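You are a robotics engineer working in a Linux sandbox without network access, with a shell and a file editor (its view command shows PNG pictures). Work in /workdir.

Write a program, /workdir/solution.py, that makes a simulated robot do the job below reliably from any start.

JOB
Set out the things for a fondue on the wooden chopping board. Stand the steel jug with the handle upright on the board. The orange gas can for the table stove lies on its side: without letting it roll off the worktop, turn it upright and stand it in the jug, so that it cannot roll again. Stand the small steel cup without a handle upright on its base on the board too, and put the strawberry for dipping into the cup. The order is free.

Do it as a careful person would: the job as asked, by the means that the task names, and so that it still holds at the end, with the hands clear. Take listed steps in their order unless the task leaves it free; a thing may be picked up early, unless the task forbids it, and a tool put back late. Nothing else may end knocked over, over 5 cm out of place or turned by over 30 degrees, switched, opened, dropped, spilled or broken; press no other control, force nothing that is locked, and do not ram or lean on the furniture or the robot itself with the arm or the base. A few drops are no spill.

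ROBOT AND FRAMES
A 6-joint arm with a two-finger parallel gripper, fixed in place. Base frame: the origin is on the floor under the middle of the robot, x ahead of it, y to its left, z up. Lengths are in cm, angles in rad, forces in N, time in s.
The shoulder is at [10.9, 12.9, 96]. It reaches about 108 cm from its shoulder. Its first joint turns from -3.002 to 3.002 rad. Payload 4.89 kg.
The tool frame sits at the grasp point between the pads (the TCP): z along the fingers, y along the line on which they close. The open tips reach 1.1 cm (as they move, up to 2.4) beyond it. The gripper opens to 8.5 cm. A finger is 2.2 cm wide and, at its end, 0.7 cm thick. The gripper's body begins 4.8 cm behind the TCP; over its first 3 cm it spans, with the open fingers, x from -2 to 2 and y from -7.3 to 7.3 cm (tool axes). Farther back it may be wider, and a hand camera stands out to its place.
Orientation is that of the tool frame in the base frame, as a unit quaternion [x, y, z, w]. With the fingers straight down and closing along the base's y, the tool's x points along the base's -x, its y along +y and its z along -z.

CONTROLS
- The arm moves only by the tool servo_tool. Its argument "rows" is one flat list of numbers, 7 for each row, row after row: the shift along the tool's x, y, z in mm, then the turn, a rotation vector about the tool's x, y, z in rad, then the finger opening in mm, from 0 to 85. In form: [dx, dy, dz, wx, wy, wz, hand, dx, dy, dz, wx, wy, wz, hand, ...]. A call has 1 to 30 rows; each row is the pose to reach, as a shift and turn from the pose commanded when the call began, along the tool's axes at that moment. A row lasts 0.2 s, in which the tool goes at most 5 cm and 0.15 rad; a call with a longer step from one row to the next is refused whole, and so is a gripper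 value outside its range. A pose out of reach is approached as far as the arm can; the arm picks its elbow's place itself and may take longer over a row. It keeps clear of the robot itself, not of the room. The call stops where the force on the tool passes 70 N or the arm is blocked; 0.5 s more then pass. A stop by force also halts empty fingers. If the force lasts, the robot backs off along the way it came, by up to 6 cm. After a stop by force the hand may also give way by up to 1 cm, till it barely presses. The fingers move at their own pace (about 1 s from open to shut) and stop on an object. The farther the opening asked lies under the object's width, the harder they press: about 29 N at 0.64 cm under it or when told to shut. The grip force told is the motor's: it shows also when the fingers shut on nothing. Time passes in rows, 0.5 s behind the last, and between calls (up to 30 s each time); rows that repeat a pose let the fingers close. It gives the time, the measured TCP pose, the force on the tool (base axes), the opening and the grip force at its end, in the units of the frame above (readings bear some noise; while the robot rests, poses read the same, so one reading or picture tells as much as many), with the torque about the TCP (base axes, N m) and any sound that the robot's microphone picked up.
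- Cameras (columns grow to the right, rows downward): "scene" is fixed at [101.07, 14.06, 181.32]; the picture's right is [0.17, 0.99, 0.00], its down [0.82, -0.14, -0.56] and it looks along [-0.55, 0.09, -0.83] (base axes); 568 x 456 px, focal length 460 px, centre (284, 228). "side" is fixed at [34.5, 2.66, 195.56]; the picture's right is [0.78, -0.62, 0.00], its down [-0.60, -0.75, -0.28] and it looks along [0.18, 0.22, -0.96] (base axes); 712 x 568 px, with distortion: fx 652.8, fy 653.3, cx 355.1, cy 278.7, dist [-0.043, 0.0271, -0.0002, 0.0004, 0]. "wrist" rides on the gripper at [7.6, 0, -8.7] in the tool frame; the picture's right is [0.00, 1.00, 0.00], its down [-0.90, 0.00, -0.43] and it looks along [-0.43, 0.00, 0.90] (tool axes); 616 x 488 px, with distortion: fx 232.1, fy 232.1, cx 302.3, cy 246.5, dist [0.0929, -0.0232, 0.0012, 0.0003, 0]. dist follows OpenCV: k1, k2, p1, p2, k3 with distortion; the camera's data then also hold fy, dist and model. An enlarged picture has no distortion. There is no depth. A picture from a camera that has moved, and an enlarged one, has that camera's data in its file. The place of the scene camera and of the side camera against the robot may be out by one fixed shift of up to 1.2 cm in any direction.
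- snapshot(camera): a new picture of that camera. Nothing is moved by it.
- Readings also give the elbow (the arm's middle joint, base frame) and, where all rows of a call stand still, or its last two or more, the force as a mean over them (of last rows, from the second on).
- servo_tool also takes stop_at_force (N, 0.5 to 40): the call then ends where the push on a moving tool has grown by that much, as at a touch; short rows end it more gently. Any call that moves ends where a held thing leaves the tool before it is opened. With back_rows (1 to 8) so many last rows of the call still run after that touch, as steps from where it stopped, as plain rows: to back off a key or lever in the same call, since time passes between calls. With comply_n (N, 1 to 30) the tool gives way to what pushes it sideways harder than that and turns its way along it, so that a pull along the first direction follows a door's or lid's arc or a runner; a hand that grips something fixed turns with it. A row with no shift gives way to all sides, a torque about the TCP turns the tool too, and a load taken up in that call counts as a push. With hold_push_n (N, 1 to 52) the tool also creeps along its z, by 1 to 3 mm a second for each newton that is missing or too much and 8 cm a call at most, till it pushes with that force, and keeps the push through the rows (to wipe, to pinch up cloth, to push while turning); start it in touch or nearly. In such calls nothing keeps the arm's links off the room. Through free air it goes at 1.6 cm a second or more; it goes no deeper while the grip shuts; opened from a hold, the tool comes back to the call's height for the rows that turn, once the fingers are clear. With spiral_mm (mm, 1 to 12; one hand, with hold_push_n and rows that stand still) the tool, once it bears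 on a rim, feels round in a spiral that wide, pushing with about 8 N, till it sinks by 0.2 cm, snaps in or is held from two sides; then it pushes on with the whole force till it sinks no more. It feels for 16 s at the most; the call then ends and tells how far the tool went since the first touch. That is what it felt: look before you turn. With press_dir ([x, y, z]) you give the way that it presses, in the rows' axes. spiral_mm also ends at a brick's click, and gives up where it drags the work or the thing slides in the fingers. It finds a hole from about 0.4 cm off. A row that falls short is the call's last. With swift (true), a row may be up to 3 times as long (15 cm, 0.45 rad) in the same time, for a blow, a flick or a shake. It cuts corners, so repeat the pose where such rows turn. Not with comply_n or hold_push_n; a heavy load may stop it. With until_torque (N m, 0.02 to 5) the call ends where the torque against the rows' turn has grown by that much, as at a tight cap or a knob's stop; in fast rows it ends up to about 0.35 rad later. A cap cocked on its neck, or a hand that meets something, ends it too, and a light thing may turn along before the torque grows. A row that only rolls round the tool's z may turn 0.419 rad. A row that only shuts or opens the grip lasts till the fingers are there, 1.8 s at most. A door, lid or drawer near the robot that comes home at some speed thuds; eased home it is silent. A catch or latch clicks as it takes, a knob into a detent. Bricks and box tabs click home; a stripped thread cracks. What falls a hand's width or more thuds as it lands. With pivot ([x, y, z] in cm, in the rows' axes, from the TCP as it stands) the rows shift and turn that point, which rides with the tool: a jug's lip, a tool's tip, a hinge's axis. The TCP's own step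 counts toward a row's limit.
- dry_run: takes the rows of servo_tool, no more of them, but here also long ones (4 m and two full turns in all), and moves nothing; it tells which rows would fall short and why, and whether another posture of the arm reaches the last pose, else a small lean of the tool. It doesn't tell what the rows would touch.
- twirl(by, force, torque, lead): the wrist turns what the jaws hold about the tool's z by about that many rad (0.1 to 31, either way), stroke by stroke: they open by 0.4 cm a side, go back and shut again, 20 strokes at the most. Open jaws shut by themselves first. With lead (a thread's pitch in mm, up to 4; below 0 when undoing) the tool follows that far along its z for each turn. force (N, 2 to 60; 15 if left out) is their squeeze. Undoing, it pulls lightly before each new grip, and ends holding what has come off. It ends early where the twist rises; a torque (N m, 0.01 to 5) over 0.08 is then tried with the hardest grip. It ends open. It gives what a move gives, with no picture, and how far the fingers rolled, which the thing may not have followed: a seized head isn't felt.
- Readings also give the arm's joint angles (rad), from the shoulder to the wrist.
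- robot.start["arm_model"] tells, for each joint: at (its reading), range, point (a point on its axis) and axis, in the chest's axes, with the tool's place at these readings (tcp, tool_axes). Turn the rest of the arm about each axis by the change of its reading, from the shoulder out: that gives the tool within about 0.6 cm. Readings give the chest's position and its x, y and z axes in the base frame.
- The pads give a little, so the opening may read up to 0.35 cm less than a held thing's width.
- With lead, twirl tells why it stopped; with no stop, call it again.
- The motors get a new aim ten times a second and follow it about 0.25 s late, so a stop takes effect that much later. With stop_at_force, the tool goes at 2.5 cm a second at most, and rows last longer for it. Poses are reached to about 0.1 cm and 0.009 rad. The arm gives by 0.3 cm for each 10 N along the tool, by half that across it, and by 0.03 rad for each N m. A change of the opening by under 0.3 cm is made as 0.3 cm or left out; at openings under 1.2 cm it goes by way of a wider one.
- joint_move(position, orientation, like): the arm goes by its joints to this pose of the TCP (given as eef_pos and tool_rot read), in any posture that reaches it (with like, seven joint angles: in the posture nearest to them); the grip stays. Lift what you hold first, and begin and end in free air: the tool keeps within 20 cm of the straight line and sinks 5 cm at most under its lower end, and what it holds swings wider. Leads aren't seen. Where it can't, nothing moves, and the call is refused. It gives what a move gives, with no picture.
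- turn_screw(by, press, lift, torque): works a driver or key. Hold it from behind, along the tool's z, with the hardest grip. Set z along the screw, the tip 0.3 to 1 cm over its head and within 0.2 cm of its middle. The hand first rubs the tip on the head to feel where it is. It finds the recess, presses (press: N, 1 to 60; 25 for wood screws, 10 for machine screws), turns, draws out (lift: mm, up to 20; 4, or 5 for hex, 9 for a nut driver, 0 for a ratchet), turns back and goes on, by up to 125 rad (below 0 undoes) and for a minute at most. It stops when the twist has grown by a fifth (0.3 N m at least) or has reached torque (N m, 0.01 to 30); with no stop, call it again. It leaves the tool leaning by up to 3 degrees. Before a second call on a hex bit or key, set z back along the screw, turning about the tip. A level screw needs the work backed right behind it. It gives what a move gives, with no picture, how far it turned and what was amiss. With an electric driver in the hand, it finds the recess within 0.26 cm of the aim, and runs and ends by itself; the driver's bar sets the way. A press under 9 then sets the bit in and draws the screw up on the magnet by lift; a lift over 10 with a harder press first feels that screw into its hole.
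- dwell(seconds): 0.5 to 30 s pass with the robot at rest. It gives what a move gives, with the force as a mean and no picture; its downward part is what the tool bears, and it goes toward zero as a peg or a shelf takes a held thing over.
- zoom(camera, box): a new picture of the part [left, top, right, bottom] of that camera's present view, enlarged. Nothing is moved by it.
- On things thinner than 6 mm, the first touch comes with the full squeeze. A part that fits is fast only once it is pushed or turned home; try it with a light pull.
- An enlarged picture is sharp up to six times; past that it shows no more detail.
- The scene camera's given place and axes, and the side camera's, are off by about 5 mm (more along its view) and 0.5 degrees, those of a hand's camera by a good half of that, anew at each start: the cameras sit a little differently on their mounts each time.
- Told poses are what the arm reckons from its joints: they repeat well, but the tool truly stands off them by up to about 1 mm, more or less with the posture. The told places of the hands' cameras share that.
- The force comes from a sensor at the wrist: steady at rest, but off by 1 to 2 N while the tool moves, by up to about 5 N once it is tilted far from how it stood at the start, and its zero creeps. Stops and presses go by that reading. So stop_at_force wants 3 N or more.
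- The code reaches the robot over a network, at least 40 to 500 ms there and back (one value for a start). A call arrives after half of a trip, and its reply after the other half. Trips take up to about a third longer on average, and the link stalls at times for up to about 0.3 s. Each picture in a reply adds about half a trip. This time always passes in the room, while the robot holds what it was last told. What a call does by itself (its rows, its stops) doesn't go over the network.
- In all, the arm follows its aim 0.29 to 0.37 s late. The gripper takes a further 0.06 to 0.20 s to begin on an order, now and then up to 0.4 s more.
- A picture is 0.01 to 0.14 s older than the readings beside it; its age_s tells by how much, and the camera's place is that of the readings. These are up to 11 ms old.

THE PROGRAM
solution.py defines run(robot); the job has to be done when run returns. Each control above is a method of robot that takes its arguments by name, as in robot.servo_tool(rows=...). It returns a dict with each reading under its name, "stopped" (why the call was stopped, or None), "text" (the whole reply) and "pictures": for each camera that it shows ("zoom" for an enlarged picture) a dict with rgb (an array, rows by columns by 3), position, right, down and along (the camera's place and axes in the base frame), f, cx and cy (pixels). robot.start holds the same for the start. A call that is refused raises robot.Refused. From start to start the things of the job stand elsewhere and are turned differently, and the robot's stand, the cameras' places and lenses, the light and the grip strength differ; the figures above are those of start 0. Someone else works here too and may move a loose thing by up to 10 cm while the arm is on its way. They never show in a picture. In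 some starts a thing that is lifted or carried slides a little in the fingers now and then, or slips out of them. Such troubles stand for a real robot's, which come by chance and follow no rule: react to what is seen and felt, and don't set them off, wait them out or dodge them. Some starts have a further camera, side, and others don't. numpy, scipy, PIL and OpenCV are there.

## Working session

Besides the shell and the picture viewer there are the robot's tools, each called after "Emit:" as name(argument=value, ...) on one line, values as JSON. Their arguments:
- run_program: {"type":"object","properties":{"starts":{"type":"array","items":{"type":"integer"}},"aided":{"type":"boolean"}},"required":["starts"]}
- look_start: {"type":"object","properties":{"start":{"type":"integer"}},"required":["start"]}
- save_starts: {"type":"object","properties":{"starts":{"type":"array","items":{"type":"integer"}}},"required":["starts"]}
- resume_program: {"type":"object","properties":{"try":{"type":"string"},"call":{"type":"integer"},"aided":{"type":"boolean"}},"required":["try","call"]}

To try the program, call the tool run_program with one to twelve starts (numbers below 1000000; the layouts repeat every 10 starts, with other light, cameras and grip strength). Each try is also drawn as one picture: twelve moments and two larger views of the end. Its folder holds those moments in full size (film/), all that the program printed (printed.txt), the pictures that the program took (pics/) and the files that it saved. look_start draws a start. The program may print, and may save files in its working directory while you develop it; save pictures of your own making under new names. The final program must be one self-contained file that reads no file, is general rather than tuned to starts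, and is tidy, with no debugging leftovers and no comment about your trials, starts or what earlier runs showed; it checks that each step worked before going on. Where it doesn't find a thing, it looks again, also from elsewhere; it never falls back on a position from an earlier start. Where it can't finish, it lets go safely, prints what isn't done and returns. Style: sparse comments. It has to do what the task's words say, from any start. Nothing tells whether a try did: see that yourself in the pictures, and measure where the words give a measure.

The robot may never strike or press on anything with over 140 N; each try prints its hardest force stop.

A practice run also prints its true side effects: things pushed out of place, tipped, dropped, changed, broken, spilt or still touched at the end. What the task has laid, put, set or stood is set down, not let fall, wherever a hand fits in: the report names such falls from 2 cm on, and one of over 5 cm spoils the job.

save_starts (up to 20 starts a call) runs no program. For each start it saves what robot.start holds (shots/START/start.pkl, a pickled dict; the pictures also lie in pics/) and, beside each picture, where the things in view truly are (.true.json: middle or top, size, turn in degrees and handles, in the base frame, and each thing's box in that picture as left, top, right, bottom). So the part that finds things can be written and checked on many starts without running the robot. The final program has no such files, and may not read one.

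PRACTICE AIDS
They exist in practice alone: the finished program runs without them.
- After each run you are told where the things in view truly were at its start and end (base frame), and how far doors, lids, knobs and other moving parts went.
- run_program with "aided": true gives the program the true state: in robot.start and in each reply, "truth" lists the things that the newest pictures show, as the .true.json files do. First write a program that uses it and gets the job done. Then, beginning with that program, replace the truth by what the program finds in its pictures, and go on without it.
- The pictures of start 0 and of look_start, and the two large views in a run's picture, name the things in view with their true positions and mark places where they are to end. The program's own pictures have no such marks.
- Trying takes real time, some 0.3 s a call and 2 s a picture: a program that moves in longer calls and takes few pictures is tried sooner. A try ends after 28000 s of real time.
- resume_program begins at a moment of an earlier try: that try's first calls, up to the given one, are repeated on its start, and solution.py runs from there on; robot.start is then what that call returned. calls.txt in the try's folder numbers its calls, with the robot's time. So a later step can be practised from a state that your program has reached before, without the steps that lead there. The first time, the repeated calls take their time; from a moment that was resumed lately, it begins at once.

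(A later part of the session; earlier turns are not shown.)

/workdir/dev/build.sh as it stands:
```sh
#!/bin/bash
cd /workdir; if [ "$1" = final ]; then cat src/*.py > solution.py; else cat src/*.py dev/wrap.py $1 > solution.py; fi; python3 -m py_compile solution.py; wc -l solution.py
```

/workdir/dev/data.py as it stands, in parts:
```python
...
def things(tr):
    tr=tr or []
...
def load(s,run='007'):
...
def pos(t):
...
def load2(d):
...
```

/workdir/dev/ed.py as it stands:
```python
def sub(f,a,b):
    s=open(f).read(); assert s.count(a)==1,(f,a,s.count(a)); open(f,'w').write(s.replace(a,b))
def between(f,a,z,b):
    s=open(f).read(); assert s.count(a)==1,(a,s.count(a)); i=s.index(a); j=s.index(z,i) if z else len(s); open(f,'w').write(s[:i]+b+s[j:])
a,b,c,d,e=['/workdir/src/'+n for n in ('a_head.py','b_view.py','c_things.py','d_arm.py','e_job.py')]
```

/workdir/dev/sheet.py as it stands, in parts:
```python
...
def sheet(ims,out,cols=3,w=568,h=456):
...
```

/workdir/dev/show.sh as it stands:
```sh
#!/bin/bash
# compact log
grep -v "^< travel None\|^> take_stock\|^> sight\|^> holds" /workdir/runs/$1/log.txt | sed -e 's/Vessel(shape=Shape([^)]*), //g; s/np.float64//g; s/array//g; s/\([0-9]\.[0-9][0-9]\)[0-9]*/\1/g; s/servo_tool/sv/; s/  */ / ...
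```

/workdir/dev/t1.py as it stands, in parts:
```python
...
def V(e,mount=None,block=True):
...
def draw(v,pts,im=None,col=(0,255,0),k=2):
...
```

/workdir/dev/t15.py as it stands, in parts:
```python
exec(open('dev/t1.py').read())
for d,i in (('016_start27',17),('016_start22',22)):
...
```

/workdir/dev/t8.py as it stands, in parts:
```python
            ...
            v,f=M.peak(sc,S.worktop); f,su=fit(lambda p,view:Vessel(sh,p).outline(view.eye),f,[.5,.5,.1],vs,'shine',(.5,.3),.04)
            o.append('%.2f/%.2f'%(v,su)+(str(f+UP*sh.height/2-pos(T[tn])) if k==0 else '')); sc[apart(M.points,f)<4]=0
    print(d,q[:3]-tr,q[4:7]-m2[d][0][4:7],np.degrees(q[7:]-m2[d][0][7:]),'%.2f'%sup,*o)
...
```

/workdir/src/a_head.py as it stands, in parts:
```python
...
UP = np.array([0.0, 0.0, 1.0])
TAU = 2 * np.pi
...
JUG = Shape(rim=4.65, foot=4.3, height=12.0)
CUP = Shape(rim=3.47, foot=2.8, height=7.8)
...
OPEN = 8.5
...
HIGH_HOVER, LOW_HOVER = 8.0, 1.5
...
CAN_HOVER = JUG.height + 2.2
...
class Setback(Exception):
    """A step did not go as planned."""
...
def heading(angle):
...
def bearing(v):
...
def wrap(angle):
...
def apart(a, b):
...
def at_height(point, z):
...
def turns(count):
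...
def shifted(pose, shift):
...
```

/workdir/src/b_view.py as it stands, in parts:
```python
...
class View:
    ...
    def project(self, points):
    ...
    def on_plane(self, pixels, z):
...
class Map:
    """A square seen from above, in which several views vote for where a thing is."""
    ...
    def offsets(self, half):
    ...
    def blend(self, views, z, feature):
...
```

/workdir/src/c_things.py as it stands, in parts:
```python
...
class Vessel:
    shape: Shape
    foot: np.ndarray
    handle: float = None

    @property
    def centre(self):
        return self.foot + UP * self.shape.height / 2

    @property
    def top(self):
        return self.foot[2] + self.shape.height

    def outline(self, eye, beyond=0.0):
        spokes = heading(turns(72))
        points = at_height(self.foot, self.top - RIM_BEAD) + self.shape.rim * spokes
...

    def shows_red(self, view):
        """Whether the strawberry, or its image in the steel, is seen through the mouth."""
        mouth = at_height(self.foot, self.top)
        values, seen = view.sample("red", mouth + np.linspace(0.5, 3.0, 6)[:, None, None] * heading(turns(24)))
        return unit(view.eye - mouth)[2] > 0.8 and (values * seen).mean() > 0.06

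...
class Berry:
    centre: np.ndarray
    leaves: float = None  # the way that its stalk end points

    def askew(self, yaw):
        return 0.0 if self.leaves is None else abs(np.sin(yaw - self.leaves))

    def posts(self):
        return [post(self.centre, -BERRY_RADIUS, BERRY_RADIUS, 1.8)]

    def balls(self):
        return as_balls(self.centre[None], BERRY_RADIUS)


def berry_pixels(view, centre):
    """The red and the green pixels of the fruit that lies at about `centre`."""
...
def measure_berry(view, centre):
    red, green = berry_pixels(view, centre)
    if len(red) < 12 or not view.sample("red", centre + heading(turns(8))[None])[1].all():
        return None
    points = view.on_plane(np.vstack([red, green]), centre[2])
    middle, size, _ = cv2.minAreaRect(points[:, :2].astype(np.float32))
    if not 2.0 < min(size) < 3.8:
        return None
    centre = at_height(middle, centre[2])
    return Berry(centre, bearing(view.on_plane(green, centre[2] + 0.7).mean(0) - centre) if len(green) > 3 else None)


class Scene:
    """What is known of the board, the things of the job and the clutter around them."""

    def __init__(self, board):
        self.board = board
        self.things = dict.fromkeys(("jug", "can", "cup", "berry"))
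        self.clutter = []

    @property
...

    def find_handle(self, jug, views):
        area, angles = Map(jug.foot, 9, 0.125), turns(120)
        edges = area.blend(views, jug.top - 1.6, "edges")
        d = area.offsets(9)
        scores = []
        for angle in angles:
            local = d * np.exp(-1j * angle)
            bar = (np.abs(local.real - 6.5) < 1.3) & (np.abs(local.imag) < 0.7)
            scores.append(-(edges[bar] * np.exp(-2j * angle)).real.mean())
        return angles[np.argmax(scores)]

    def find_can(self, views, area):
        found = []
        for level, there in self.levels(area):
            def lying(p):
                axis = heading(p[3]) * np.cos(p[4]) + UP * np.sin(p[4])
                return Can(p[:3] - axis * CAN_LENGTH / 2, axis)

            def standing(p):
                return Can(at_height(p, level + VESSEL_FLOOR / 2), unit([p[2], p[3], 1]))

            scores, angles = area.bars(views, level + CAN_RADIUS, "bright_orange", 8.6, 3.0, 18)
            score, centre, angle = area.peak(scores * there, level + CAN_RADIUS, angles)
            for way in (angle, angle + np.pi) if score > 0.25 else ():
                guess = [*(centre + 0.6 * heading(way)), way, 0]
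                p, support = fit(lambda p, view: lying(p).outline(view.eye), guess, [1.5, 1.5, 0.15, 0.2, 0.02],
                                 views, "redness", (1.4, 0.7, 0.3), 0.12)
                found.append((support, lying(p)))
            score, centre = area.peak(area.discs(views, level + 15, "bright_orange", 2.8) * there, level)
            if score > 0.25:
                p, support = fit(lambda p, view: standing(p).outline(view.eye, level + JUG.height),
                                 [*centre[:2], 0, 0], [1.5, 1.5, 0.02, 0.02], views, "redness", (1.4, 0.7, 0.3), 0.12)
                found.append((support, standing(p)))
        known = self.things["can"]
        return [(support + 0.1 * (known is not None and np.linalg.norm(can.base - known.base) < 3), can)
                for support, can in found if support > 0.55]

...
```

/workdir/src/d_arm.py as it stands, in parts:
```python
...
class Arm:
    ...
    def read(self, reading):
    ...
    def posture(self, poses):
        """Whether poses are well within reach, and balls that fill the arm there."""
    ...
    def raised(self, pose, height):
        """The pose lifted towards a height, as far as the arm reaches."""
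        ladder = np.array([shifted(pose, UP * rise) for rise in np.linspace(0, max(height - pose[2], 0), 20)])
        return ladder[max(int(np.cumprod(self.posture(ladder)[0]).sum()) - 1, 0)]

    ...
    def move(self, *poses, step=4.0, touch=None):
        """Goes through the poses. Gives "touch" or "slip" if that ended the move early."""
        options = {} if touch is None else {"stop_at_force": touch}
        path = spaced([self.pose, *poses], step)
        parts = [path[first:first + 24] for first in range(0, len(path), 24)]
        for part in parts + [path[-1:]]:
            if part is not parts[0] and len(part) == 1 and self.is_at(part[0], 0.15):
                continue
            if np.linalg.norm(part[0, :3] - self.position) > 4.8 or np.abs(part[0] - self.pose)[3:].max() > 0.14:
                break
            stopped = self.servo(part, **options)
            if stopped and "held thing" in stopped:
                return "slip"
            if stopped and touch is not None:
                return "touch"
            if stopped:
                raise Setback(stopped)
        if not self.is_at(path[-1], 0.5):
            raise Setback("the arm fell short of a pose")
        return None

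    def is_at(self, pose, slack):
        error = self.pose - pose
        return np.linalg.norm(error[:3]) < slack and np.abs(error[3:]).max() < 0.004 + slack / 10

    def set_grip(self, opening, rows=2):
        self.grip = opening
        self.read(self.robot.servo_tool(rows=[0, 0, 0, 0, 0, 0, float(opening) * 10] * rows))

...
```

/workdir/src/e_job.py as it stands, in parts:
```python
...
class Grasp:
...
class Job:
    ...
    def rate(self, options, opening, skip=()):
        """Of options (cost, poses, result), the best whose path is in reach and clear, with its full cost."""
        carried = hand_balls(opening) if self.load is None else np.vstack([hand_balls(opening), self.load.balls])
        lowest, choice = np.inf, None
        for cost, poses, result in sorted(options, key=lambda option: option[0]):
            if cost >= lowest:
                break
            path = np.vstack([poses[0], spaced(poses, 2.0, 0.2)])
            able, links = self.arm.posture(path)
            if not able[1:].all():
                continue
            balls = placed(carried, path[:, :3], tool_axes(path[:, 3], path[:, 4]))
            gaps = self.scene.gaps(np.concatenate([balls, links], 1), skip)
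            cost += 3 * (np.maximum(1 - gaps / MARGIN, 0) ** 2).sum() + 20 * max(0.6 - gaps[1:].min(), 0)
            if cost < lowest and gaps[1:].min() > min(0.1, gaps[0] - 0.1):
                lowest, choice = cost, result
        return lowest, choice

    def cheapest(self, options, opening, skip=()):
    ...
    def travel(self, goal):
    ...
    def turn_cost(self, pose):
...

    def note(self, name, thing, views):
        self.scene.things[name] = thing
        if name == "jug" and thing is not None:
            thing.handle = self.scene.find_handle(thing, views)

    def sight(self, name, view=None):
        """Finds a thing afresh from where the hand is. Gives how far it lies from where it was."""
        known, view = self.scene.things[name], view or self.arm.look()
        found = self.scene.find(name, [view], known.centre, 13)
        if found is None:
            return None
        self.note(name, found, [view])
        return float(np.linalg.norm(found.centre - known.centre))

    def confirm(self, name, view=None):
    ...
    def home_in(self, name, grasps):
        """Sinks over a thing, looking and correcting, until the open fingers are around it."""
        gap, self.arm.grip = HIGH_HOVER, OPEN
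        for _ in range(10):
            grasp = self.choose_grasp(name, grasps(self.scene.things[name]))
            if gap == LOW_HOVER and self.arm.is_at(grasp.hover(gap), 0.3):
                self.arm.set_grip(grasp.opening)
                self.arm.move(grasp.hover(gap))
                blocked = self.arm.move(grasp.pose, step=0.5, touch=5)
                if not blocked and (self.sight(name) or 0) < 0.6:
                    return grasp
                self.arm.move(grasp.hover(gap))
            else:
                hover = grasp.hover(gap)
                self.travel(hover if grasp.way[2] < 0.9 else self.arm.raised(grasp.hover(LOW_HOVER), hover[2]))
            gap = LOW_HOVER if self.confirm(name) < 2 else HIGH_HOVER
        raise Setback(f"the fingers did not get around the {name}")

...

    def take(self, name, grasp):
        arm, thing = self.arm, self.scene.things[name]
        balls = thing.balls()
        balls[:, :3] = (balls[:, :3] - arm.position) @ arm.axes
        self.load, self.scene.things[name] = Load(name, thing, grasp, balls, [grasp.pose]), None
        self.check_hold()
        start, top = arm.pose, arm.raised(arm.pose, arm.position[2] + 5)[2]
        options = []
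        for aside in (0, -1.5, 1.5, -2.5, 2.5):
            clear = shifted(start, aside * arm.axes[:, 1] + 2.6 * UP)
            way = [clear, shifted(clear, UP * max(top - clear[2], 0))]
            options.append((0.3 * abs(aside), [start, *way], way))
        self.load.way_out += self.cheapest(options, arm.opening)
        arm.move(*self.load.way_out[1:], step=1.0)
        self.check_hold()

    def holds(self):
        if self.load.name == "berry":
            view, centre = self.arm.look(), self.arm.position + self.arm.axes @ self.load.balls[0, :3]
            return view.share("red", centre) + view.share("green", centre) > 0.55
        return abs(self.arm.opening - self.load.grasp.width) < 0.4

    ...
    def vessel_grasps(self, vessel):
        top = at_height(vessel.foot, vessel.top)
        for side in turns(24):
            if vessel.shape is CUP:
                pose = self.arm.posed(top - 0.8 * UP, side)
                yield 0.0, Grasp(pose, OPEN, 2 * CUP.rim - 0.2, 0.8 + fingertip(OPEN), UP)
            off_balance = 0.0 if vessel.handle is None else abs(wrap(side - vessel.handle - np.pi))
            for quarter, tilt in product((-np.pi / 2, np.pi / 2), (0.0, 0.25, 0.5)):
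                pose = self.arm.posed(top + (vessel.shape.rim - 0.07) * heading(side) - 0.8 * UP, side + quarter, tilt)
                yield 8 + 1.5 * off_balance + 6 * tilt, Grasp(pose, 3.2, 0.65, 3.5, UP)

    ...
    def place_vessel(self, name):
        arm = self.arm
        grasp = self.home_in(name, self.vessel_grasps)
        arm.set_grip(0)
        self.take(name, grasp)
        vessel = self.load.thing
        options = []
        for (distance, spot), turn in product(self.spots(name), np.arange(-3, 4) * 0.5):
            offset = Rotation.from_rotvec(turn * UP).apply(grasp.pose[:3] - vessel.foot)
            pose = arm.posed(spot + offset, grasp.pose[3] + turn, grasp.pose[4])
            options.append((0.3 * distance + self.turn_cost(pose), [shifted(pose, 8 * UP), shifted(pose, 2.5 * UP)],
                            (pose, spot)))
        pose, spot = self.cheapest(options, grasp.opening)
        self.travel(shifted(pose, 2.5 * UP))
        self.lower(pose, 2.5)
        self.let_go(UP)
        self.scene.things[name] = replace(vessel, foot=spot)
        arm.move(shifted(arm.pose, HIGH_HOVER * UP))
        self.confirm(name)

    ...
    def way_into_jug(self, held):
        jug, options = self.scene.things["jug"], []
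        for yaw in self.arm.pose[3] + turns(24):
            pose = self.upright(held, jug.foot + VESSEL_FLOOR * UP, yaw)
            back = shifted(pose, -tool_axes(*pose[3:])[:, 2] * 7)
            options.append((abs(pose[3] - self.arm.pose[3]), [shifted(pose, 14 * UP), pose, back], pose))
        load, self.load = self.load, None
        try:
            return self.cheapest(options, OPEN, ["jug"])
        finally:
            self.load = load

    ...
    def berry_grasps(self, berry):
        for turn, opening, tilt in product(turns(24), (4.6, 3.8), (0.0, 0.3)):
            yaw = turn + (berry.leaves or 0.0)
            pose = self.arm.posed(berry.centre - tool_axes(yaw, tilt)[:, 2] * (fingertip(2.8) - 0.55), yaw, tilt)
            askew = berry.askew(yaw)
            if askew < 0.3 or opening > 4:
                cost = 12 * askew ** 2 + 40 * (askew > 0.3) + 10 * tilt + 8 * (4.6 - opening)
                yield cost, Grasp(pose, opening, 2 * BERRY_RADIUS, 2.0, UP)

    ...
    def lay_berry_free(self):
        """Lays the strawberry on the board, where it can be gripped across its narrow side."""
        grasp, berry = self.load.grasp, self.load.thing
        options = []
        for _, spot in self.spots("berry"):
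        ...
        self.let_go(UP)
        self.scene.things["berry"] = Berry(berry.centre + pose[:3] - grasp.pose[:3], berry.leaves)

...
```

Emit:
run_program(starts=[27,22,26,28], aided=true)

```text
start 27: the program crashed; ended at 546 s after 221 calls; force stops 0; side effects: none; picture: runs/017_start27/film.png
truly, at the start (base frame, cm): steel jug middle [83.4, 10.8, 96.5], turned -144.0 degrees; chopping board top [40.9, 36.5, 92.9], turned 136.0 degrees; butane cartridge middle [50.1, 56.1, 93.7], turned 45.0 degrees; jug top [85.1, 12.0, 90.9], turned -144.0 degrees; steel cup middle [67.0, 11.6, 94.4], turned -37.0 degrees; strawberry middle [50.7, 9.6, 91.5], turned 131.0 degrees
truly, at the end (base frame, cm): steel jug middle [34.3, 40.9, 99.0], turned -145.0 degrees; chopping board top [40.9, 36.5, 92.9], turned 136.0 degrees; butane cartridge middle [35.9, 42.1, 102.6], turned 157.0 degrees; jug top [36.0, 42.1, 93.4], turned -145.0 degrees; steel cup middle [47.9, 29.5, 96.9], turned -37.0 degrees; strawberry middle [50.7, 9.6, 91.5], turned 131.0 degrees; chopping board middle [40.9, 36.5, 91.7], turned 136.0 degrees; top island spatula drawer middle [63.6, 25.5, 69.4], slid to 0.0 (shut 0.0, open 61.0); sea salt canister middle [89.2, 31.2, 96.5], turned -106.0 degrees; sesame oil bottle middle [66.5, 51.0, 102.0], turned -106.0 degrees
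truly, parts that move: top island spatula drawer slides from 0 (shut) to 610 (open) mm: 0 at the start, 0 to 0 on the way, 0 at the end
Setback: no clear way for the hand.
Setback: the fingers did not get around the berry.
Setback: the fingers did not get around the berry.
Setback: the fingers did not get around the berry.
Traceback (most recent call last):
  File "solution.py", line 1427, in run
    try: _run(_Robot(robot))
         ~~~~^^^^^^^^^^^^^^^
  File "solution.py", line 1375, in run
    job.carry_out()
    ~~~~~~~~~~~~~^^
  File "solution.py", line 1356, in carry_out
    steps[name]()
    ~~~~~~~~~~~^^
  File "solution.py", line 1320, in place_berry
    grasp = self.home_in("berry", self.berry_grasps)
  File "solution.py", line 1406, in g
    try: r = f(s, *a, **k)
             ~^^^^^^^^^^^^
  File "solution.py", line 1022, in home_in
    gap = LOW_HOVER if self.confirm(name) < 2 else HIGH_HOVER
                       ~~~~~~~~~~~~^^^^^^
  File "solution.py", line 983, in confirm
    moved = self.sight(name, view)
  File "solution.py", line 1419, in _s
    def _s(s, name, view=None): s._nm = name; return _sg(s, name, view)
                                                     ~~~^^^^^^^^^^^^^^^
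  File "solution.py", line 1406, in g
    try: r = f(s, *a, **k)
             ~^^^^^^^^^^^^
  File "solution.py", line 975, in sight
    known, view = self.scene.things[name], view or self.arm.look()
                                                   ~~~~~~~~~~~~~^^
  File "solution.py", line 794, in look
    picture = self.robot.snapshot(camera="wrist")["pictures"]["wrist"]
              ~~~~~~~~~~~~~~~~~~~^^^^^^^^^^^^^^^^
  File "solution.py", line 1392, in call
    if s.n > 450 or _tm.time() - s.t0 > 1200: raise RuntimeError('watchdog')
                                              ^^^^^^^^^^^^^^^^^^^^^^^^^^^^^^
RuntimeError: watchdog

start 22: the program ran to its end; ended at 224 s after 128 calls; force stops 0; side effects: none; picture: runs/017_start22/film.png
truly, at the start (base frame, cm): steel jug middle [58.6, 46.9, 96.5], turned 80.0 degrees; chopping board top [28.2, 38.4, 92.9], turned -50.0 degrees; butane cartridge middle [49.5, 65.0, 93.7], turned 45.0 degrees; jug top [58.3, 44.8, 90.9], turned 80.0 degrees; steel cup middle [73.7, 16.3, 94.4], turned 73.0 degrees; strawberry middle [55.1, 25.1, 91.5], turned -73.0 degrees; chopping board middle [28.2, 38.4, 91.7], turned -50.0 degrees
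truly, at the end (base frame, cm): steel jug middle [22.7, 44.7, 99.0], turned 136.0 degrees; chopping board top [28.2, 38.4, 92.9], turned -50.0 degrees; butane cartridge middle [24.3, 43.6, 102.6], turned -151.0 degrees; jug top [24.2, 43.3, 93.4], turned 136.0 degrees; steel cup middle [34.5, 30.8, 96.9], turned 74.0 degrees; strawberry middle [34.5, 30.8, 94.4], turned -59.0 degrees; chopping board middle [28.2, 38.4, 91.7], turned -50.0 degrees

start 26: the program ran to its end; ended at 452 s after 254 calls; force stops 0; side effects: none; picture: runs/017_start26/film.png
truly, at the start (base frame, cm): steel jug middle [89.5, 29.4, 96.5], turned 45.0 degrees; chopping board top [44.9, 37.1, 92.9], turned -18.0 degrees; butane cartridge middle [67.4, 54.3, 93.7], turned 45.0 degrees; jug top [88.0, 27.9, 90.9], turned 45.0 degrees; steel cup middle [88.7, 8.3, 94.4], turned 59.0 degrees; strawberry middle [67.7, 7.1, 91.5], turned -89.0 degrees
truly, at the end (base frame, cm): steel jug middle [52.5, 34.1, 99.0], turned -41.0 degrees; chopping board top [44.9, 37.1, 92.9], turned -18.0 degrees; butane cartridge middle [51.0, 35.4, 102.6], turned 90.0 degrees; jug top [50.9, 35.4, 93.4], turned -41.0 degrees; steel cup middle [88.6, 8.6, 94.4], turned 59.0 degrees; strawberry middle [67.7, 7.1, 91.5], turned -89.0 degrees
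Setback: the cup is not in the fingers.
Setback: the cup is not in the fingers.
Setback: the cup is not in the fingers.
Setback: the cup is not in the fingers.
Setback: the cup is not in the fingers.
Setback: the cup is not in the fingers.
Not done: the cup is not on the board.
Not done: the strawberry is not in the cup.

start 28: the program ran to its end; ended at 359 s after 227 calls; force stops 0; side effects: none; picture: runs/017_start28/film.png
truly, at the start (base frame, cm): steel jug middle [63.8, 29.8, 96.5], turned 45.0 degrees; chopping board top [30.1, 33.0, 92.9], turned -37.0 degrees; butane cartridge middle [41.6, 54.7, 93.7], turned 45.0 degrees; jug top [62.3, 28.4, 90.9], turned 45.0 degrees; steel cup middle [67.2, 13.6, 94.4], turned -10.0 degrees; strawberry middle [53.1, -5.4, 91.5], turned 46.0 degrees; chopping board middle [30.1, 33.0, 91.7], turned -37.0 degrees; sesame oil bottle middle [58.1, 49.6, 102.0], turned -106.0 degrees; steel mixing bowl middle [45.3, 68.0, 94.3], turned -45.0 degrees
truly, at the end (base frame, cm): steel jug middle [31.5, 33.0, 99.0], turned 103.0 degrees; chopping board top [30.1, 33.0, 92.9], turned -37.0 degrees; butane cartridge middle [31.9, 31.2, 102.6], turned -175.0 degrees; jug top [32.0, 31.0, 93.4], turned 103.0 degrees; steel cup middle [22.2, 38.9, 96.9], turned -10.0 degrees; strawberry middle [22.5, 38.9, 94.4], turned 48.0 degrees; chopping board middle [30.1, 33.0, 91.7], turned -37.0 degrees; sesame oil bottle middle [58.1, 49.6, 102.0], turned -106.0 degrees; steel mixing bowl middle [45.3, 68.0, 94.3], turned -45.0 degrees
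truly, parts that move: top island spatula drawer slides from 0 (shut) to 610 (open) mm: 0 at the start, 0 to 0 on the way, 0 at the end
Setback: the fingers did not get around the jug.
Setback: the fingers did not get around the jug.
Setback: the fingers did not get around the jug.
```

```bash
cd /workdir; dev/show.sh 017_start27 170 | grep -B8 -A2 "no clear way" | head -24; dev/show.sh 017_start27 170 | awk '/home_in berry/{f=1} f' | grep -v snapshot | head -44
```

```text
< can_in_hand Can(base=([12.76, -0.01, 5.76]), axis=([-0.91, -0. , -0.41]))
 fit shine [23.38, 31.63, 90.4] 0.0
 fit chill [36.47, 41.71, 92.89] 0.72
 fit shine [36.13, 41.77, 92.92] 0.83
< seek_jug Can(base=([12.76, -0.01, 5.76]), axis=([-0.91, -0. , -0.41]))
> way_into_jug [w264 c11]
< way_into_jug [36.07, 42.13, 107.25, 0.27, 1.15]
> travel [36.07, 42.13, 121.45, 0.27, 1.15] [w264 c11]
< travel SETBACK no clear way for the hand
> recover [w264 c11]
< holds True
> home_in berry [w619 c17]
> travel [50.73, 9.73, 103.6, -0.79, 0.0] [w619 c17]
 #108 sv 11 t 247.6 [50.75, 9.82, 103.59] op 8.52 0.1 F [-0.9, 0.5, 0.0] 
< sight (0.09, Berry(centre=([50.79, 9.8 , 91.8 ]), leaves=(1.05)))
> travel [50.66, 9.29, 97.02, 1.32, 0.3] [w627 c18]
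 #110 sv 19 t 253.1 [50.75, 9.27, 97.05] op 8.52 0.1 F [0.2, -0.4, -0.4] 
< sight (0.21, Berry(centre=([50.82, 9.59, 91.8 ]), leaves=None))
> travel [50.82, 9.59, 97.1, -0.79, 0.0] [w639 c18]
 #112 sv 19 t 258.8 [50.74, 9.56, 97.04] op 8.52 0.1 F [-0.4, -0.1, -0.1] 
< sight (0.12, Berry(centre=([50.83, 9.71, 91.8 ]), leaves=(1.06)))
> travel [50.7, 9.2, 97.02, 1.33, 0.3] [w650 c18]
 #114 sv 21 t 264.8 [50.74, 9.16, 97.06] op 8.52 0.0 F [0.0, -0.2, 0.5] 
< sight (0.07, Berry(centre=([50.82, 9.64, 91.8 ]), leaves=None))
> travel [50.82, 9.64, 97.1, -0.79, 0.0] [w662 c18]
 #116 sv 21 t 271.0 [50.77, 9.7, 97.05] op 8.52 0.1 F [-0.5, 0.0, 0.5] 
< sight (0.08, Berry(centre=([50.79, 9.72, 91.8 ]), leaves=(1.03)))
> travel [50.65, 9.2, 97.02, 1.3, 0.3] [w673 c18]
 #118 sv 21 t 277.0 [50.72, 9.15, 97.09] op 8.52 0.1 F [0.3, -0.6, 0.3] 
< sight (0.09, Berry(centre=([50.8 , 9.62, 91.8 ]), leaves=None))
> travel [50.8, 9.62, 97.1, -0.79, 0.0] [w684 c19]
 #120 sv 21 t 283.0 [50.75, 9.68, 97.09] op 8.52 0.0 F [-0.7, 0.1, 0.9] 
< sight (0.17, Berry(centre=([50.83, 9.8 , 91.8 ]), leaves=(1.04)))
> travel [50.69, 9.28, 97.02, 1.31, 0.3] [w694 c19]
 #122 sv 21 t 289.0 [50.71, 9.3, 97.02] op 8.52 0.1 F [-0.3, -0.2, 0.0] 
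< sight (0.21, Berry(centre=([50.85, 9.59, 91.8 ]), leaves=None))
> travel [50.85, 9.59, 97.1, -0.79, 0.0] [w705 c19]
 #124 sv 19 t 294.8 [50.88, 9.56, 97.07] op 8.52 0.1 F [-0.5, -0.4, 0.0] 
< sight (0.12, Berry(centre=([50.81, 9.7 , 91.8 ]), leaves=(1.04)))
> travel [50.68, 9.19, 97.02, 1.31, 0.3] [w717 c19]
 #126 sv 21 t 300.8 [50.67, 9.24, 97.06] op 8.52 0.1 F [0.0, -0.4, -0.5] 
< sight (0.04, Berry(centre=([50.81, 9.66, 91.8 ]), leaves=None))
< home_in SETBACK the fingers did not get around the berry
> recover [w727 c19]
 #128 sv 25 8 t 307.4 [50.7, 9.15, 108.94] op 8.52 0.1 F [-0.4, -0.2, -0.4] 
 #129 sv 12 8 t 310.9 [50.6, 9.17, 114.35] op 8.52 0.0 F [0.3, -0.4, -0.1] 
< recover None
> travel [37.76, 33.27, 134.9, 0.81, 0.0] [w744 c19]
 #130 sv 11 t 314.2 [37.69, 33.25, 134.88] op 8.52 0.0 F [-0.4, -0.5, 0.2] 
> travel [48.28, 18.1, 134.9, 0.4, 0.0] [w752 c19]
 #132 sv 7 t 317.3 [48.28, 18.08, 134.95] op 8.52 0.0 F [-0.5, -0.5, 0.2] 
> travel [51.99, 0.01, 134.9, -0.0, 0.0] [w759 c19]
 #134 sv 7 t 320.4 [51.91, -0.05, 134.88] op 8.52 0.0 F [-0.7, -0.2, 0.4] 
> travel [71.99, 0.01, 134.9, 0.0, 0.25] [w767 c19]
 #136 sv 7 t 323.5 [71.98, 0.03, 134.85] op 8.52 0.0 F [-0.2, 0.0, 0.3] 
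```

```bash
cd /workdir; dev/show.sh 017_start26 170 | awk '/home_in cup/{f=1} f' | grep -v snapshot | head -34; echo; dev/show.sh 017_start28 170 | awk '/home_in jug/{f=1} f' | grep -v "snapshot\|fit" | head -48
```

```text
> home_in cup [w304 c11]
> travel [88.91, 8.59, 107.04, 0.26, 0.0] [w304 c11]
 #60 sv 15 t 121.8 [88.83, 8.49, 107.22] op 8.52 0.0 F [-0.1, 0.5, 0.0] 
 #61 sv 2 t 123.1 [89.0, 8.56, 107.02] op 8.52 0.0 F [0.0, 0.1, -0.1] 
 fit shine [88.74, 8.63, 90.48] 0.94
< sight (0.17, foot=([88.74, 8.63, 90.48]), handle=None))
> travel [88.74, 8.63, 100.88, 0.26, 0.0] [w316 c11]
 #63 sv 5 t 125.3 [88.75, 8.67, 100.89] op 8.52 0.1 F [-0.3, -0.6, 0.5] 
 fit shine [88.79, 8.59, 90.55] 0.85
< sight (0.10, foot=([88.79, 8.59, 90.55]), handle=None))
 #65 sv 2 t 126.9 [88.75, 8.67, 100.9] op 8.52 0.1 F [-0.17, -0.23, 0.38] 
 #66 sv 2 t 128.2 [88.71, 8.58, 100.88] op 8.52 0.1 F [-0.6, 0.0, -0.3] 
 #67 sv 8 5 t 130.6 [88.8, 8.6, 97.62] op 8.52 0.1 F [-0.3, 0.0, 0.4] 
 fit shine [88.84, 8.56, 90.56] 0.82
< sight (0.05, foot=([88.84, 8.56, 90.56]), handle=None))
< home_in Grasp(pose=([88.79, 8.59, 97.55, 0.26, 0. ]), opening=8.5, width=6.74, depth=1.90, way=([0., 0., 1.]))
 #69 sv 2 t 132.6 [88.8, 8.6, 97.65] op 7.17 27.7 F [-0.22, 0.03, 1.73] 
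> take cup [w340 c11]
< holds False
< take SETBACK the cup is not in the fingers
> recover [w340 c11]
< holds False
> let_go [0.0, 0.0, 1.0] [w340 c11]
 #70 sv 2 t 134.2 [88.8, 8.6, 97.51] op 8.52 0.1 F [-0.05, 0.02, 0.7] 
 #71 sv 5 t 136.1 [88.84, 8.61, 100.97] op 8.52 0.1 F [-0.2, -0.2, -0.3] 
< let_go None
 #72 sv 13 8 t 139.6 [88.83, 8.63, 106.69] op 8.52 0.0 F [-0.3, 0.2, -0.7] 
< recover None
> travel [34.53, 41.1, 134.96, 0.96, 0.0] [w354 c11]
 #73 sv 19 t 144.3 [34.53, 41.3, 134.75] op 8.52 0.0 F [0.1, 0.0, -0.2] 
 #74 sv 2 t 145.5 [34.55, 41.06, 134.97] op 8.52 0.1 F [-0.2, 0.2, -0.5] 
> travel [48.27, 26.75, 134.96, 0.56, 0.0] [w370 c11]
 #76 sv 7 t 148.1 [48.32, 26.75, 134.95] op 8.52 0.1 F [-0.3, -0.1, -0.2] 
> travel [55.35, 8.19, 134.96, 0.16, 0.0] [w378 c11]

> home_in jug [w65 c7]
> travel [59.08, 25.16, 113.2, 2.36, 0.0] [w65 c7]
 #17 sv 9 t 30.9 [59.08, 25.15, 113.14] op 8.53 0.1 F [-0.2, 1.2, 0.0] 
< sight (0.09, foot=([62.3 , 28.47, 90.44]), handle=(0.78)))
> travel [59.06, 25.23, 106.64, 2.36, 0.0] [w76 c8]
 #19 sv 3 t 32.5 [59.03, 25.17, 106.66] op 8.53 0.0 F [0.0, -0.4, -0.1] 
< sight (0.06, foot=([62.29, 28.46, 90.5 ]), handle=(3.92)))
> travel [65.53, 31.7, 106.7, 2.36, 0.0] [w80 c8]
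 #21 sv 7 t 35.0 [65.61, 31.67, 106.67] op 8.53 0.0 F [-0.5, -0.3, 0.2] 
< sight (0.08, foot=([62.22, 28.49, 90.48]), handle=(0.78)))
> travel [58.98, 25.25, 106.68, 2.36, 0.0] [w85 c8]
 #23 sv 7 t 37.5 [58.97, 25.21, 106.72] op 8.53 0.1 F [-0.5, -0.4, 0.2] 
< sight (0.11, foot=([62.32, 28.46, 90.51]), handle=(3.92)))
> travel [65.56, 31.69, 106.71, 2.36, 0.0] [w92 c8]
 #25 sv 7 t 40.0 [65.55, 31.73, 106.68] op 8.53 0.1 F [0.7, -0.1, 0.4] 
< sight (0.11, foot=([62.2 , 28.46, 90.47]), handle=(0.78)))
> travel [58.97, 25.22, 106.67, 2.36, 0.0] [w98 c8]
 #27 sv 7 t 42.5 [58.98, 25.17, 106.63] op 8.53 0.0 F [0.0, -0.7, -0.6] 
< sight (0.10, foot=([62.3 , 28.44, 90.5 ]), handle=(3.92)))
> travel [65.54, 31.68, 106.7, 2.36, 0.0] [w105 c8]
 #29 sv 7 t 45.1 [65.56, 31.74, 106.73] op 8.53 0.0 F [-0.1, -0.6, 0.1] 
< sight (0.12, foot=([62.2 , 28.48, 90.47]), handle=(0.78)))
> travel [58.96, 25.25, 106.67, 2.36, 0.0] [w112 c9]
 #31 sv 7 t 47.6 [58.97, 25.23, 106.73] op 8.53 0.0 F [0.2, 0.0, 0.2] 
< sight (0.13, foot=([62.32, 28.45, 90.51]), handle=(3.92)))
> travel [65.56, 31.69, 106.71, 2.36, 0.0] [w118 c9]
 #33 sv 7 t 50.1 [65.55, 31.65, 106.65] op 8.53 0.1 F [0.3, -0.7, 0.0] 
< sight (0.12, foot=([62.21, 28.49, 90.47]), handle=(0.78)))
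> travel [58.97, 25.25, 106.67, 2.36, 0.0] [w124 c9]
 #35 sv 7 t 52.6 [58.92, 25.28, 106.7] op 8.53 0.0 F [0.3, -0.2, 0.0] 
< sight (0.11, foot=([62.31, 28.44, 90.5 ]), handle=(3.92)))
< home_in SETBACK the fingers did not get around the jug
> recover [w130 c9]
 #37 sv 17 8 t 57.0 [58.91, 25.27, 114.33] op 8.53 0.1 F [0.3, -0.7, -0.5] 
< recover None
> travel [26.87, 45.43, 134.88, 1.14, 0.0] [w138 c9]
 #38 sv 13 t 60.5 [26.84, 45.5, 134.82] op 8.53 0.2 F [0.4, -0.7, -0.3] 
> travel [45.19, 31.04, 134.88, 0.67, 0.0] [w146 c9]
 #40 sv 7 t 62.9 [45.27, 31.07, 134.83] op 8.53 0.0 F [-0.4, -0.2, 0.1] 
> travel [55.0, 9.92, 134.88, 0.2, 0.0] [w152 c9]
 #42 sv 7 t 65.2 [55.06, 9.93, 134.9] op 8.53 0.0 F [-0.8, -0.3, -0.2] 
> travel [74.6, 13.9, 134.88, 0.2, 0.25] [w157 c9]
 #44 sv 7 t 67.6 [74.59, 13.98, 134.92] op 8.53 0.1 F [-0.9, -1.3, -0.7] 
> travel [60.86, 43.46, 134.88, 0.67, 0.25] [w163 c9]
 #46 sv 11 t 70.8 [60.92, 43.53, 134.9] op 8.53 0.0 F [-1.2, -1.7, -0.4] 
> travel [35.22, 63.6, 134.88, 1.14, 0.25] [w169 c9]
 #48 sv 11 t 74.0 [35.2, 63.5, 135.04] op 8.53 0.1 F [-1.0, -2.2, -0.6] 
 #49 sv 2 t 75.2 [35.21, 63.61, 134.85] op 8.53 0.0 F [0.5, -2.0, -0.9] 
```

```bash
cd /workdir; cat > dev/t16.py <<'E'
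exec(open('dev/t1.py').read())
def hs(jug,views):
    area, angles = Map(jug.foot, 9, 0.125), turns(120)
    edges = area.blend(views, jug.top - 1.6, "edges"); d = area.offsets(9); scores = []
    for angle in angles:
        local = d * np.exp(-1j * angle)
        bar = (np.abs(local.real - 6.5) < 1.3) & (np.abs(local.imag) < 0.7)
        scores.append(-(edges[bar] * np.exp(-2j * angle)).real.mean())
    return np.array(scores)
def rep(s,tr):
    e=np.abs(wrap(turns(120)-tr)); return '%.2f/%.2f'%(s[e<.2].max(),s[e>.4].max())
for d in sorted(glob.glob('runs/01[1237]_start*')):
    L,T=load2(d[5:]); t=T['steel jug']; c=pos(t); tr=np.radians(t['yaw']); jug=Vessel(JUG,at_height(c,90.45))
    m=L[-1]['mount']; o=[rep(hs(jug,[V(e,m) for e in L[1:7]]),tr),'|']
    for e in L[8:13]:
        th=things(e['truth'])
        if 'steel jug' in th and 'centre' in th['steel jug'] and apart(e['p'],c)<12 and e['p'][2]<120:
            t=th['steel jug']; jj=Vessel(JUG,at_height(pos(t),90.45)); o.append('z%d '%e['p'][2]+rep(hs(jj,[V(e,m)]),np.radians(t['yaw'])))
    print(d[5:],*o)
E
OMP_NUM_THREADS=1 python3 dev/t16.py
```

```text
011_start0 0.42/0.07 |
012_start1 0.39/0.11 |
012_start2 0.38/0.05 |
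012_start4 0.65/0.16 |
012_start6 0.30/0.12 |
012_start7 0.69/0.21 |
012_start8 0.51/0.07 |
012_start9 -0.04/0.22 |
013_start20 0.50/0.04 | z113 0.65/0.17 z106 0.46/0.37 z101 0.35/0.27
013_start22 0.37/0.06 | z113 0.59/0.22 z106 0.49/0.17 z101 0.37/0.20
017_start22 0.41/0.06 | z113 0.57/0.22 z106 0.78/0.28
017_start26 0.16/0.07 | z109 0.41/0.23 z106 0.39/0.12 z101 0.21/0.27
017_start27 0.70/0.23 | z109 0.64/0.38 z106 0.73/0.33 z101 0.72/0.42
017_start28 0.55/0.08 | z113 0.66/0.51 z106 0.48/0.62 z106 0.80/0.49 z106 0.45/0.65 z106 0.84/0.47
```

```bash
cd /workdir; cat > dev/t17.py <<'E'
exec(open('dev/t1.py').read())
R=[]
for d in sorted(glob.glob('runs/01[12367]_start*')):
    L,T=load2(d[5:]); m=L[-1]['mount']; n=0
    for i,e in enumerate(L):
        th=things(e['truth'])
        if 'strawberry' not in th or e['load'] or e['pic']['rgb'].shape[1]!=616: continue
        t=th['strawberry']; c=pos(t)
        if c[2]>92 or (e['p'][2]>110 and i>7): continue
        v=V(e,m); c=at_height(c,91.85); b=measure_berry(v,c)
        if b is None: continue
        n+=1
        if n>12: break
        red,green=berry_pixels(v,c)
        if len(green)<4: R.append([np.linalg.norm(v.eye-c),*[np.nan]*4,0,0]); continue
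        tr=np.radians(t['yaw'])+np.pi/2
        er=[wrap(2*(bearing(v.on_plane(green,c[2]+h).mean(0)-b.centre)-tr))/2 for h in (0,.2,.4,.7)]
        R.append([np.linalg.norm(v.eye-c),*er,len(green),np.linalg.norm((b.centre-c)[:2])])
R=np.array(R)
for lo,hi in ((0,18),(18,30),(30,90)):
    r=R[(R[:,0]>lo)&(R[:,0]<hi)]; print(lo,hi,len(r),np.isnan(r[:,1]).sum(),np.sqrt(np.nanmean(r[:,1:5]**2,0)),np.nanmax(abs(r[:,1:5]),0),r[:,6].max())
E
OMP_NUM_THREADS=1 python3 dev/t17.py
```

```text
0 18 36 8 [0.22 0.23 0.24 0.27] [0.55 0.57 0.59 0.63] 0.508405308308733
18 30 18 3 [0.34 0.3  0.26 0.23] [0.72 0.65 0.55 0.39] 0.3222199841021339
30 90 71 40 [0.3  0.25 0.2  0.16] [0.4  0.35 0.31 0.28] 0.5512204454037647
```

```bash
cd /workdir; cat > dev/t18.py <<'E'
exec(open('dev/t1.py').read())
ims=[]
for d,idx in (('013_start20',None),('013_start22',None),('017_start22',None),('017_start28',None),('017_start27',None),('016_start27',None)):
    L,T=load2(d); m=L[-1]['mount']; n=0
    for i,e in enumerate(L):
        th=things(e['truth'])
        if 'strawberry' not in th or e['load'] or e['pic']['rgb'].shape[1]!=616 or e['p'][2]>105: continue
        t=th['strawberry']; c=pos(t)
        if c[2]>92 or apart(c,e['p'])>3: continue
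        v=V(e,m); c=at_height(c,91.85); b=measure_berry(v,c); n+=1
        if n>3: break
        tr=np.radians(t['yaw'])+np.pi/2; k=6
        im=draw(v,c+np.linspace(-2.5,2.5,30)[:,None]*heading(tr),None,(255,255,0),k)
        if b and b.leaves is not None: draw(v,b.centre+np.linspace(0,2.5,15)[:,None]*heading(b.leaves),im,(255,255,255),k)
        p=((v.project(c)+.5)*k).astype(int); r=int(3*232*k/np.linalg.norm(v.eye-c))
        ims.append(cv2.resize(im[p[1]-r:p[1]+r,p[0]-r:p[0]+r],(260,260),interpolation=cv2.INTER_AREA))
sheet(ims,'v/a.png',6,260,260)
E
OMP_NUM_THREADS=1 python3 dev/t18.py
```

```text
(no output)
```

View /workdir/v/a.png

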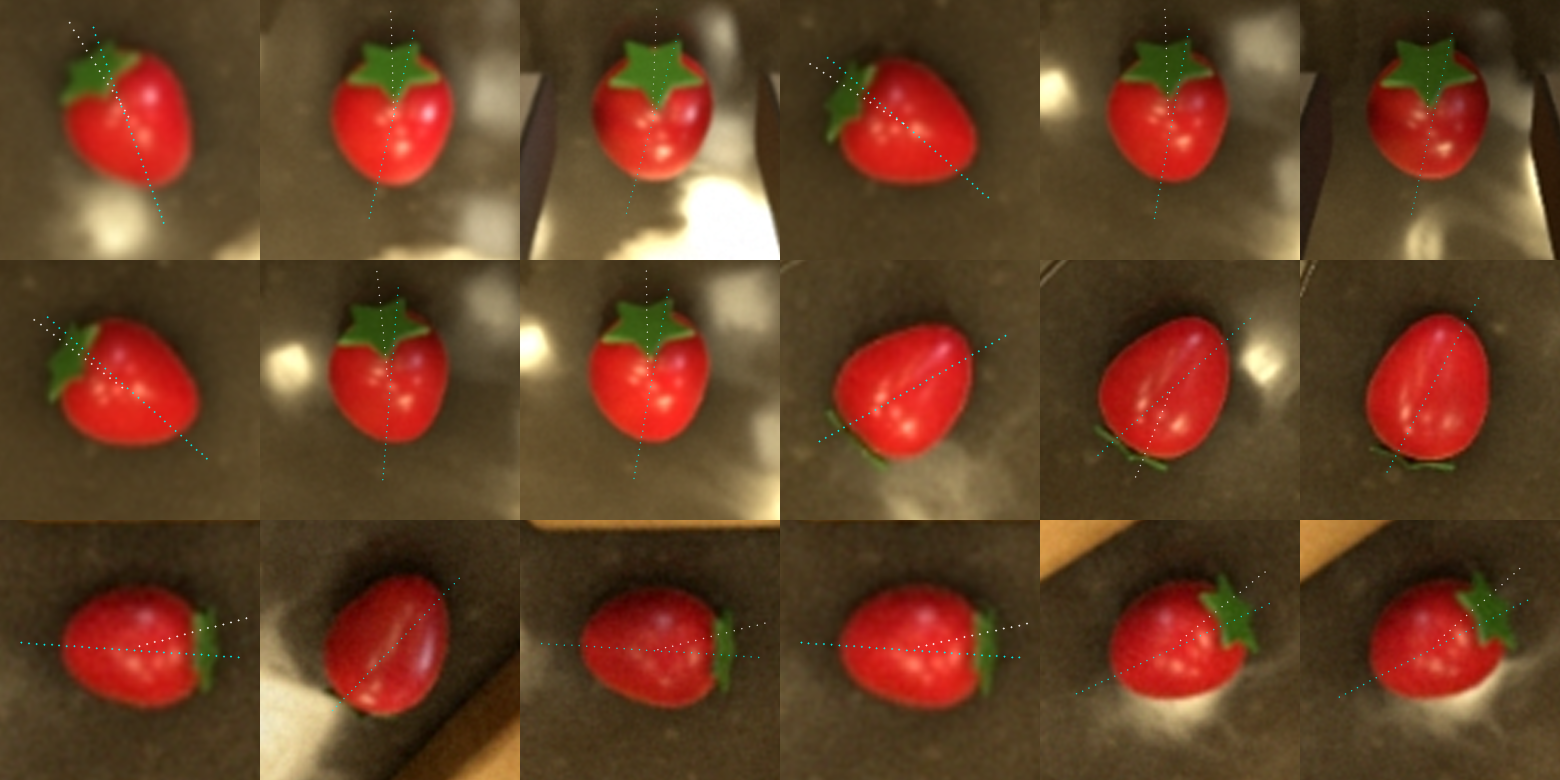

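```bash
cd /workdir; python3 - <<'E'
exec(open('dev/ed.py').read())
# berry axis
sub(c,"    leaves: float = None  # the way that its stalk end points","    angle: float = 0.0  # of its long axis")
sub(c,"        return 0.0 if self.leaves is None else abs(np.sin(yaw - self.leaves))","        return abs(np.sin(yaw - self.angle))")
between(c,"    points = view.on_plane(np.vstack([red, green]), centre[2])","class Scene",'''    pixels = np.vstack([red, green])
    middle, size, _ = cv2.minAreaRect(view.on_plane(pixels, centre[2])[:, :2].astype(np.float32))
    if not 2.0 < min(size) < 3.8:
        return None
    centre = at_height(middle, centre[2])
    if len(green) > 0.05 * len(red):
        return Berry(centre, bearing(view.on_plane(green, centre[2] + 0.3).mean(0) - centre))
    rays = view.rays(pixels)
    sight = rays.mean(0)
    longest = np.linalg.svd(rays - sight, full_matrices=False)[2][0]
    return Berry(centre, bearing(longest - sight * longest[2] / sight[2]))


''')
sub(e,"yaw = turn + (berry.leaves or 0.0)","yaw = berry.angle + turn")
sub(e,"Berry(berry.centre + pose[:3] - grasp.pose[:3], berry.leaves)","replace(berry, centre=berry.centre + pose[:3] - grasp.pose[:3])")
# handle
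sub(c,'''    handle: float = None

    @property
    def centre(self):
        return self.foot + UP''','''    votes: np.ndarray = None  # for each way that a handle may point

    @property
    def handle(self):
        return None if self.votes is None else turns(len(self.votes))[self.votes.argmax()]

    @property
    def centre(self):
        return self.foot + UP''')
between(c,"    def find_handle(self","    def find_can",'')
sub(c,'''    def shows_red(self, view):''','''    def handle_votes(self, views):
        """How clearly edges run outward from the rim, all the way round."""
        area, angles = Map(self.foot, 9, 0.125), turns(120)
        edges, d = area.blend(views, self.top - 1.6, "edges"), area.offsets(9)
        votes = []
        for angle in angles:
            local = d * np.exp(-1j * angle)
            bar = (np.abs(local.real - 6.5) < 1.3) & (np.abs(local.imag) < 0.7)
            votes.append(-(edges[bar] * np.exp(-2j * angle)).real.mean())
        return np.array(votes) * np.sqrt(len(views))

    def moved(self, foot, turn):
        votes = None if self.votes is None else np.roll(self.votes, round(turn / TAU * len(self.votes)))
        return Vessel(self.shape, foot, votes)

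    def shows_red(self, view):''')
between(e,"    def note(self","    def sight",'''    def note(self, name, thing, views):
        known, self.scene.things[name] = self.scene.things[name], thing
        if name == "jug" and thing is not None:
            thing.votes = np.zeros(120) if known is None else known.votes * (0.8 if apart(known.foot, thing.foot) < 1 else 0.1)
            if views[0].eye[2] > thing.top + 14:
                thing.votes += thing.handle_votes(views)

''')
sub(e,'''                            (pose, spot)))
        pose, spot = self.cheapest(options, grasp.opening)''','''                            (pose, vessel.moved(spot, turn))))
        pose, placed_vessel = self.cheapest(options, grasp.opening)''')
sub(e,"self.scene.things[name] = replace(vessel, foot=spot)","self.scene.things[name] = placed_vessel")
# sticky grasp
between(e,"        gap, self.arm.grip = HIGH_HOVER, OPEN","    def take(self",'''        arm, gap, loyalty = self.arm, HIGH_HOVER, 0
        arm.grip = OPEN
        for _ in range(10):
            grasp = self.choose_grasp(name, grasps(self.scene.things[name]), loyalty)
            hover = grasp.hover(gap)
            if gap == LOW_HOVER and arm.is_at(hover, 0.4, 0.15):
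                arm.grip = grasp.opening
                arm.move(hover)
                arm.set_grip(grasp.opening)
                blocked = arm.move(grasp.pose, step=0.5, touch=5)
                if not blocked and (self.sight(name) or 0) < 0.6:
                    return grasp
                arm.move(hover)
            else:
                self.travel(hover if grasp.way[2] < 0.9 else arm.raised(grasp.hover(LOW_HOVER), hover[2]))
            if self.confirm(name) < 2:
                gap, loyalty = LOW_HOVER, loyalty + 4 * (gap == LOW_HOVER)
            else:
                gap, loyalty = HIGH_HOVER, 0
        raise Setback(f"the fingers did not get around the {name}")

    def choose_grasp(self, name, grasps, loyalty):
        """The best grasp. Those that the hand does not hover over yet cost `loyalty` more."""
        options = [(cost + self.turn_cost(grasp.pose) + loyalty * (not self.arm.is_at(grasp.hover(LOW_HOVER), 0.6, 0.3)),
                    [grasp.hover(5.0), grasp.pose], grasp) for cost, grasp in grasps]
        rated = [self.rate([option for option in options if option[2].opening == opening], opening, [name])
                 for opening in {grasp.opening for _, _, grasp in options}]
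        _, grasp = min(rated, key=lambda pair: pair[0])
        if grasp is None:
            raise Setback(f"no room to grasp the {name}")
        return grasp

''')
between(d,"    def is_at(self","    def set_grip",'''    def is_at(self, pose, distance, angle=0.05):
        error = self.pose - pose
        return np.linalg.norm(error[:3]) < distance and np.abs(error[3:]).max() < angle

''')
sub(d,"self.is_at(part[0], 0.15)","self.is_at(part[0], 0.15, 0.02)")
# widths
sub(e,"abs(self.arm.opening - self.load.grasp.width) < 0.4","abs(self.arm.opening - self.load.grasp.width) < 0.55")
sub(e,"Grasp(pose, OPEN, 2 * CUP.rim - 0.2,","Grasp(pose, OPEN, 2 * CUP.rim,")
sub(e,"Grasp(pose, 3.2, 0.65, 3.5, UP)","Grasp(pose, 3.2, 0.8, 3.5, UP)")
# reach
sub(e,'''            if not able[1:].all():
                continue
''','''            if not (able[-1] and able[3 if self.arm.is_at(path[0], 0.5) else 0:].all()):
                continue
''')
sub(d,'''        return ladder[max(int(np.cumprod(self.posture(ladder)[0]).sum()) - 1, 0)]''','''        able = np.append(self.posture(ladder)[0], False)
        return ladder[np.argmax(able[:-1] & ~able[1:])]''')
sub(e,"[shifted(pose, 14 * UP), pose, back]","[shifted(pose, (CAN_HOVER + 1) * UP), pose, back]")
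sub('dev/wrap.py',"s.t0 > 1200","s.t0 > 1400")
E
grep -n "Vessel(" src/*.py; dev/build.sh
```

```text
src/c_things.py:85:        return Vessel(self.shape, foot, votes)
src/c_things.py:241:                foot, grey = fit(lambda p, view: Vessel(shape, p).outline(view.eye, RIM_BEAD),
src/c_things.py:243:            foot, bright = fit(lambda p, view: Vessel(shape, p).outline(view.eye),
src/c_things.py:247:                found.append((score + support, Vessel(shape, foot)))
src/c_things.py:295:            self.clutter += Vessel(BOWL, foot).posts()
1453 solution.py
```

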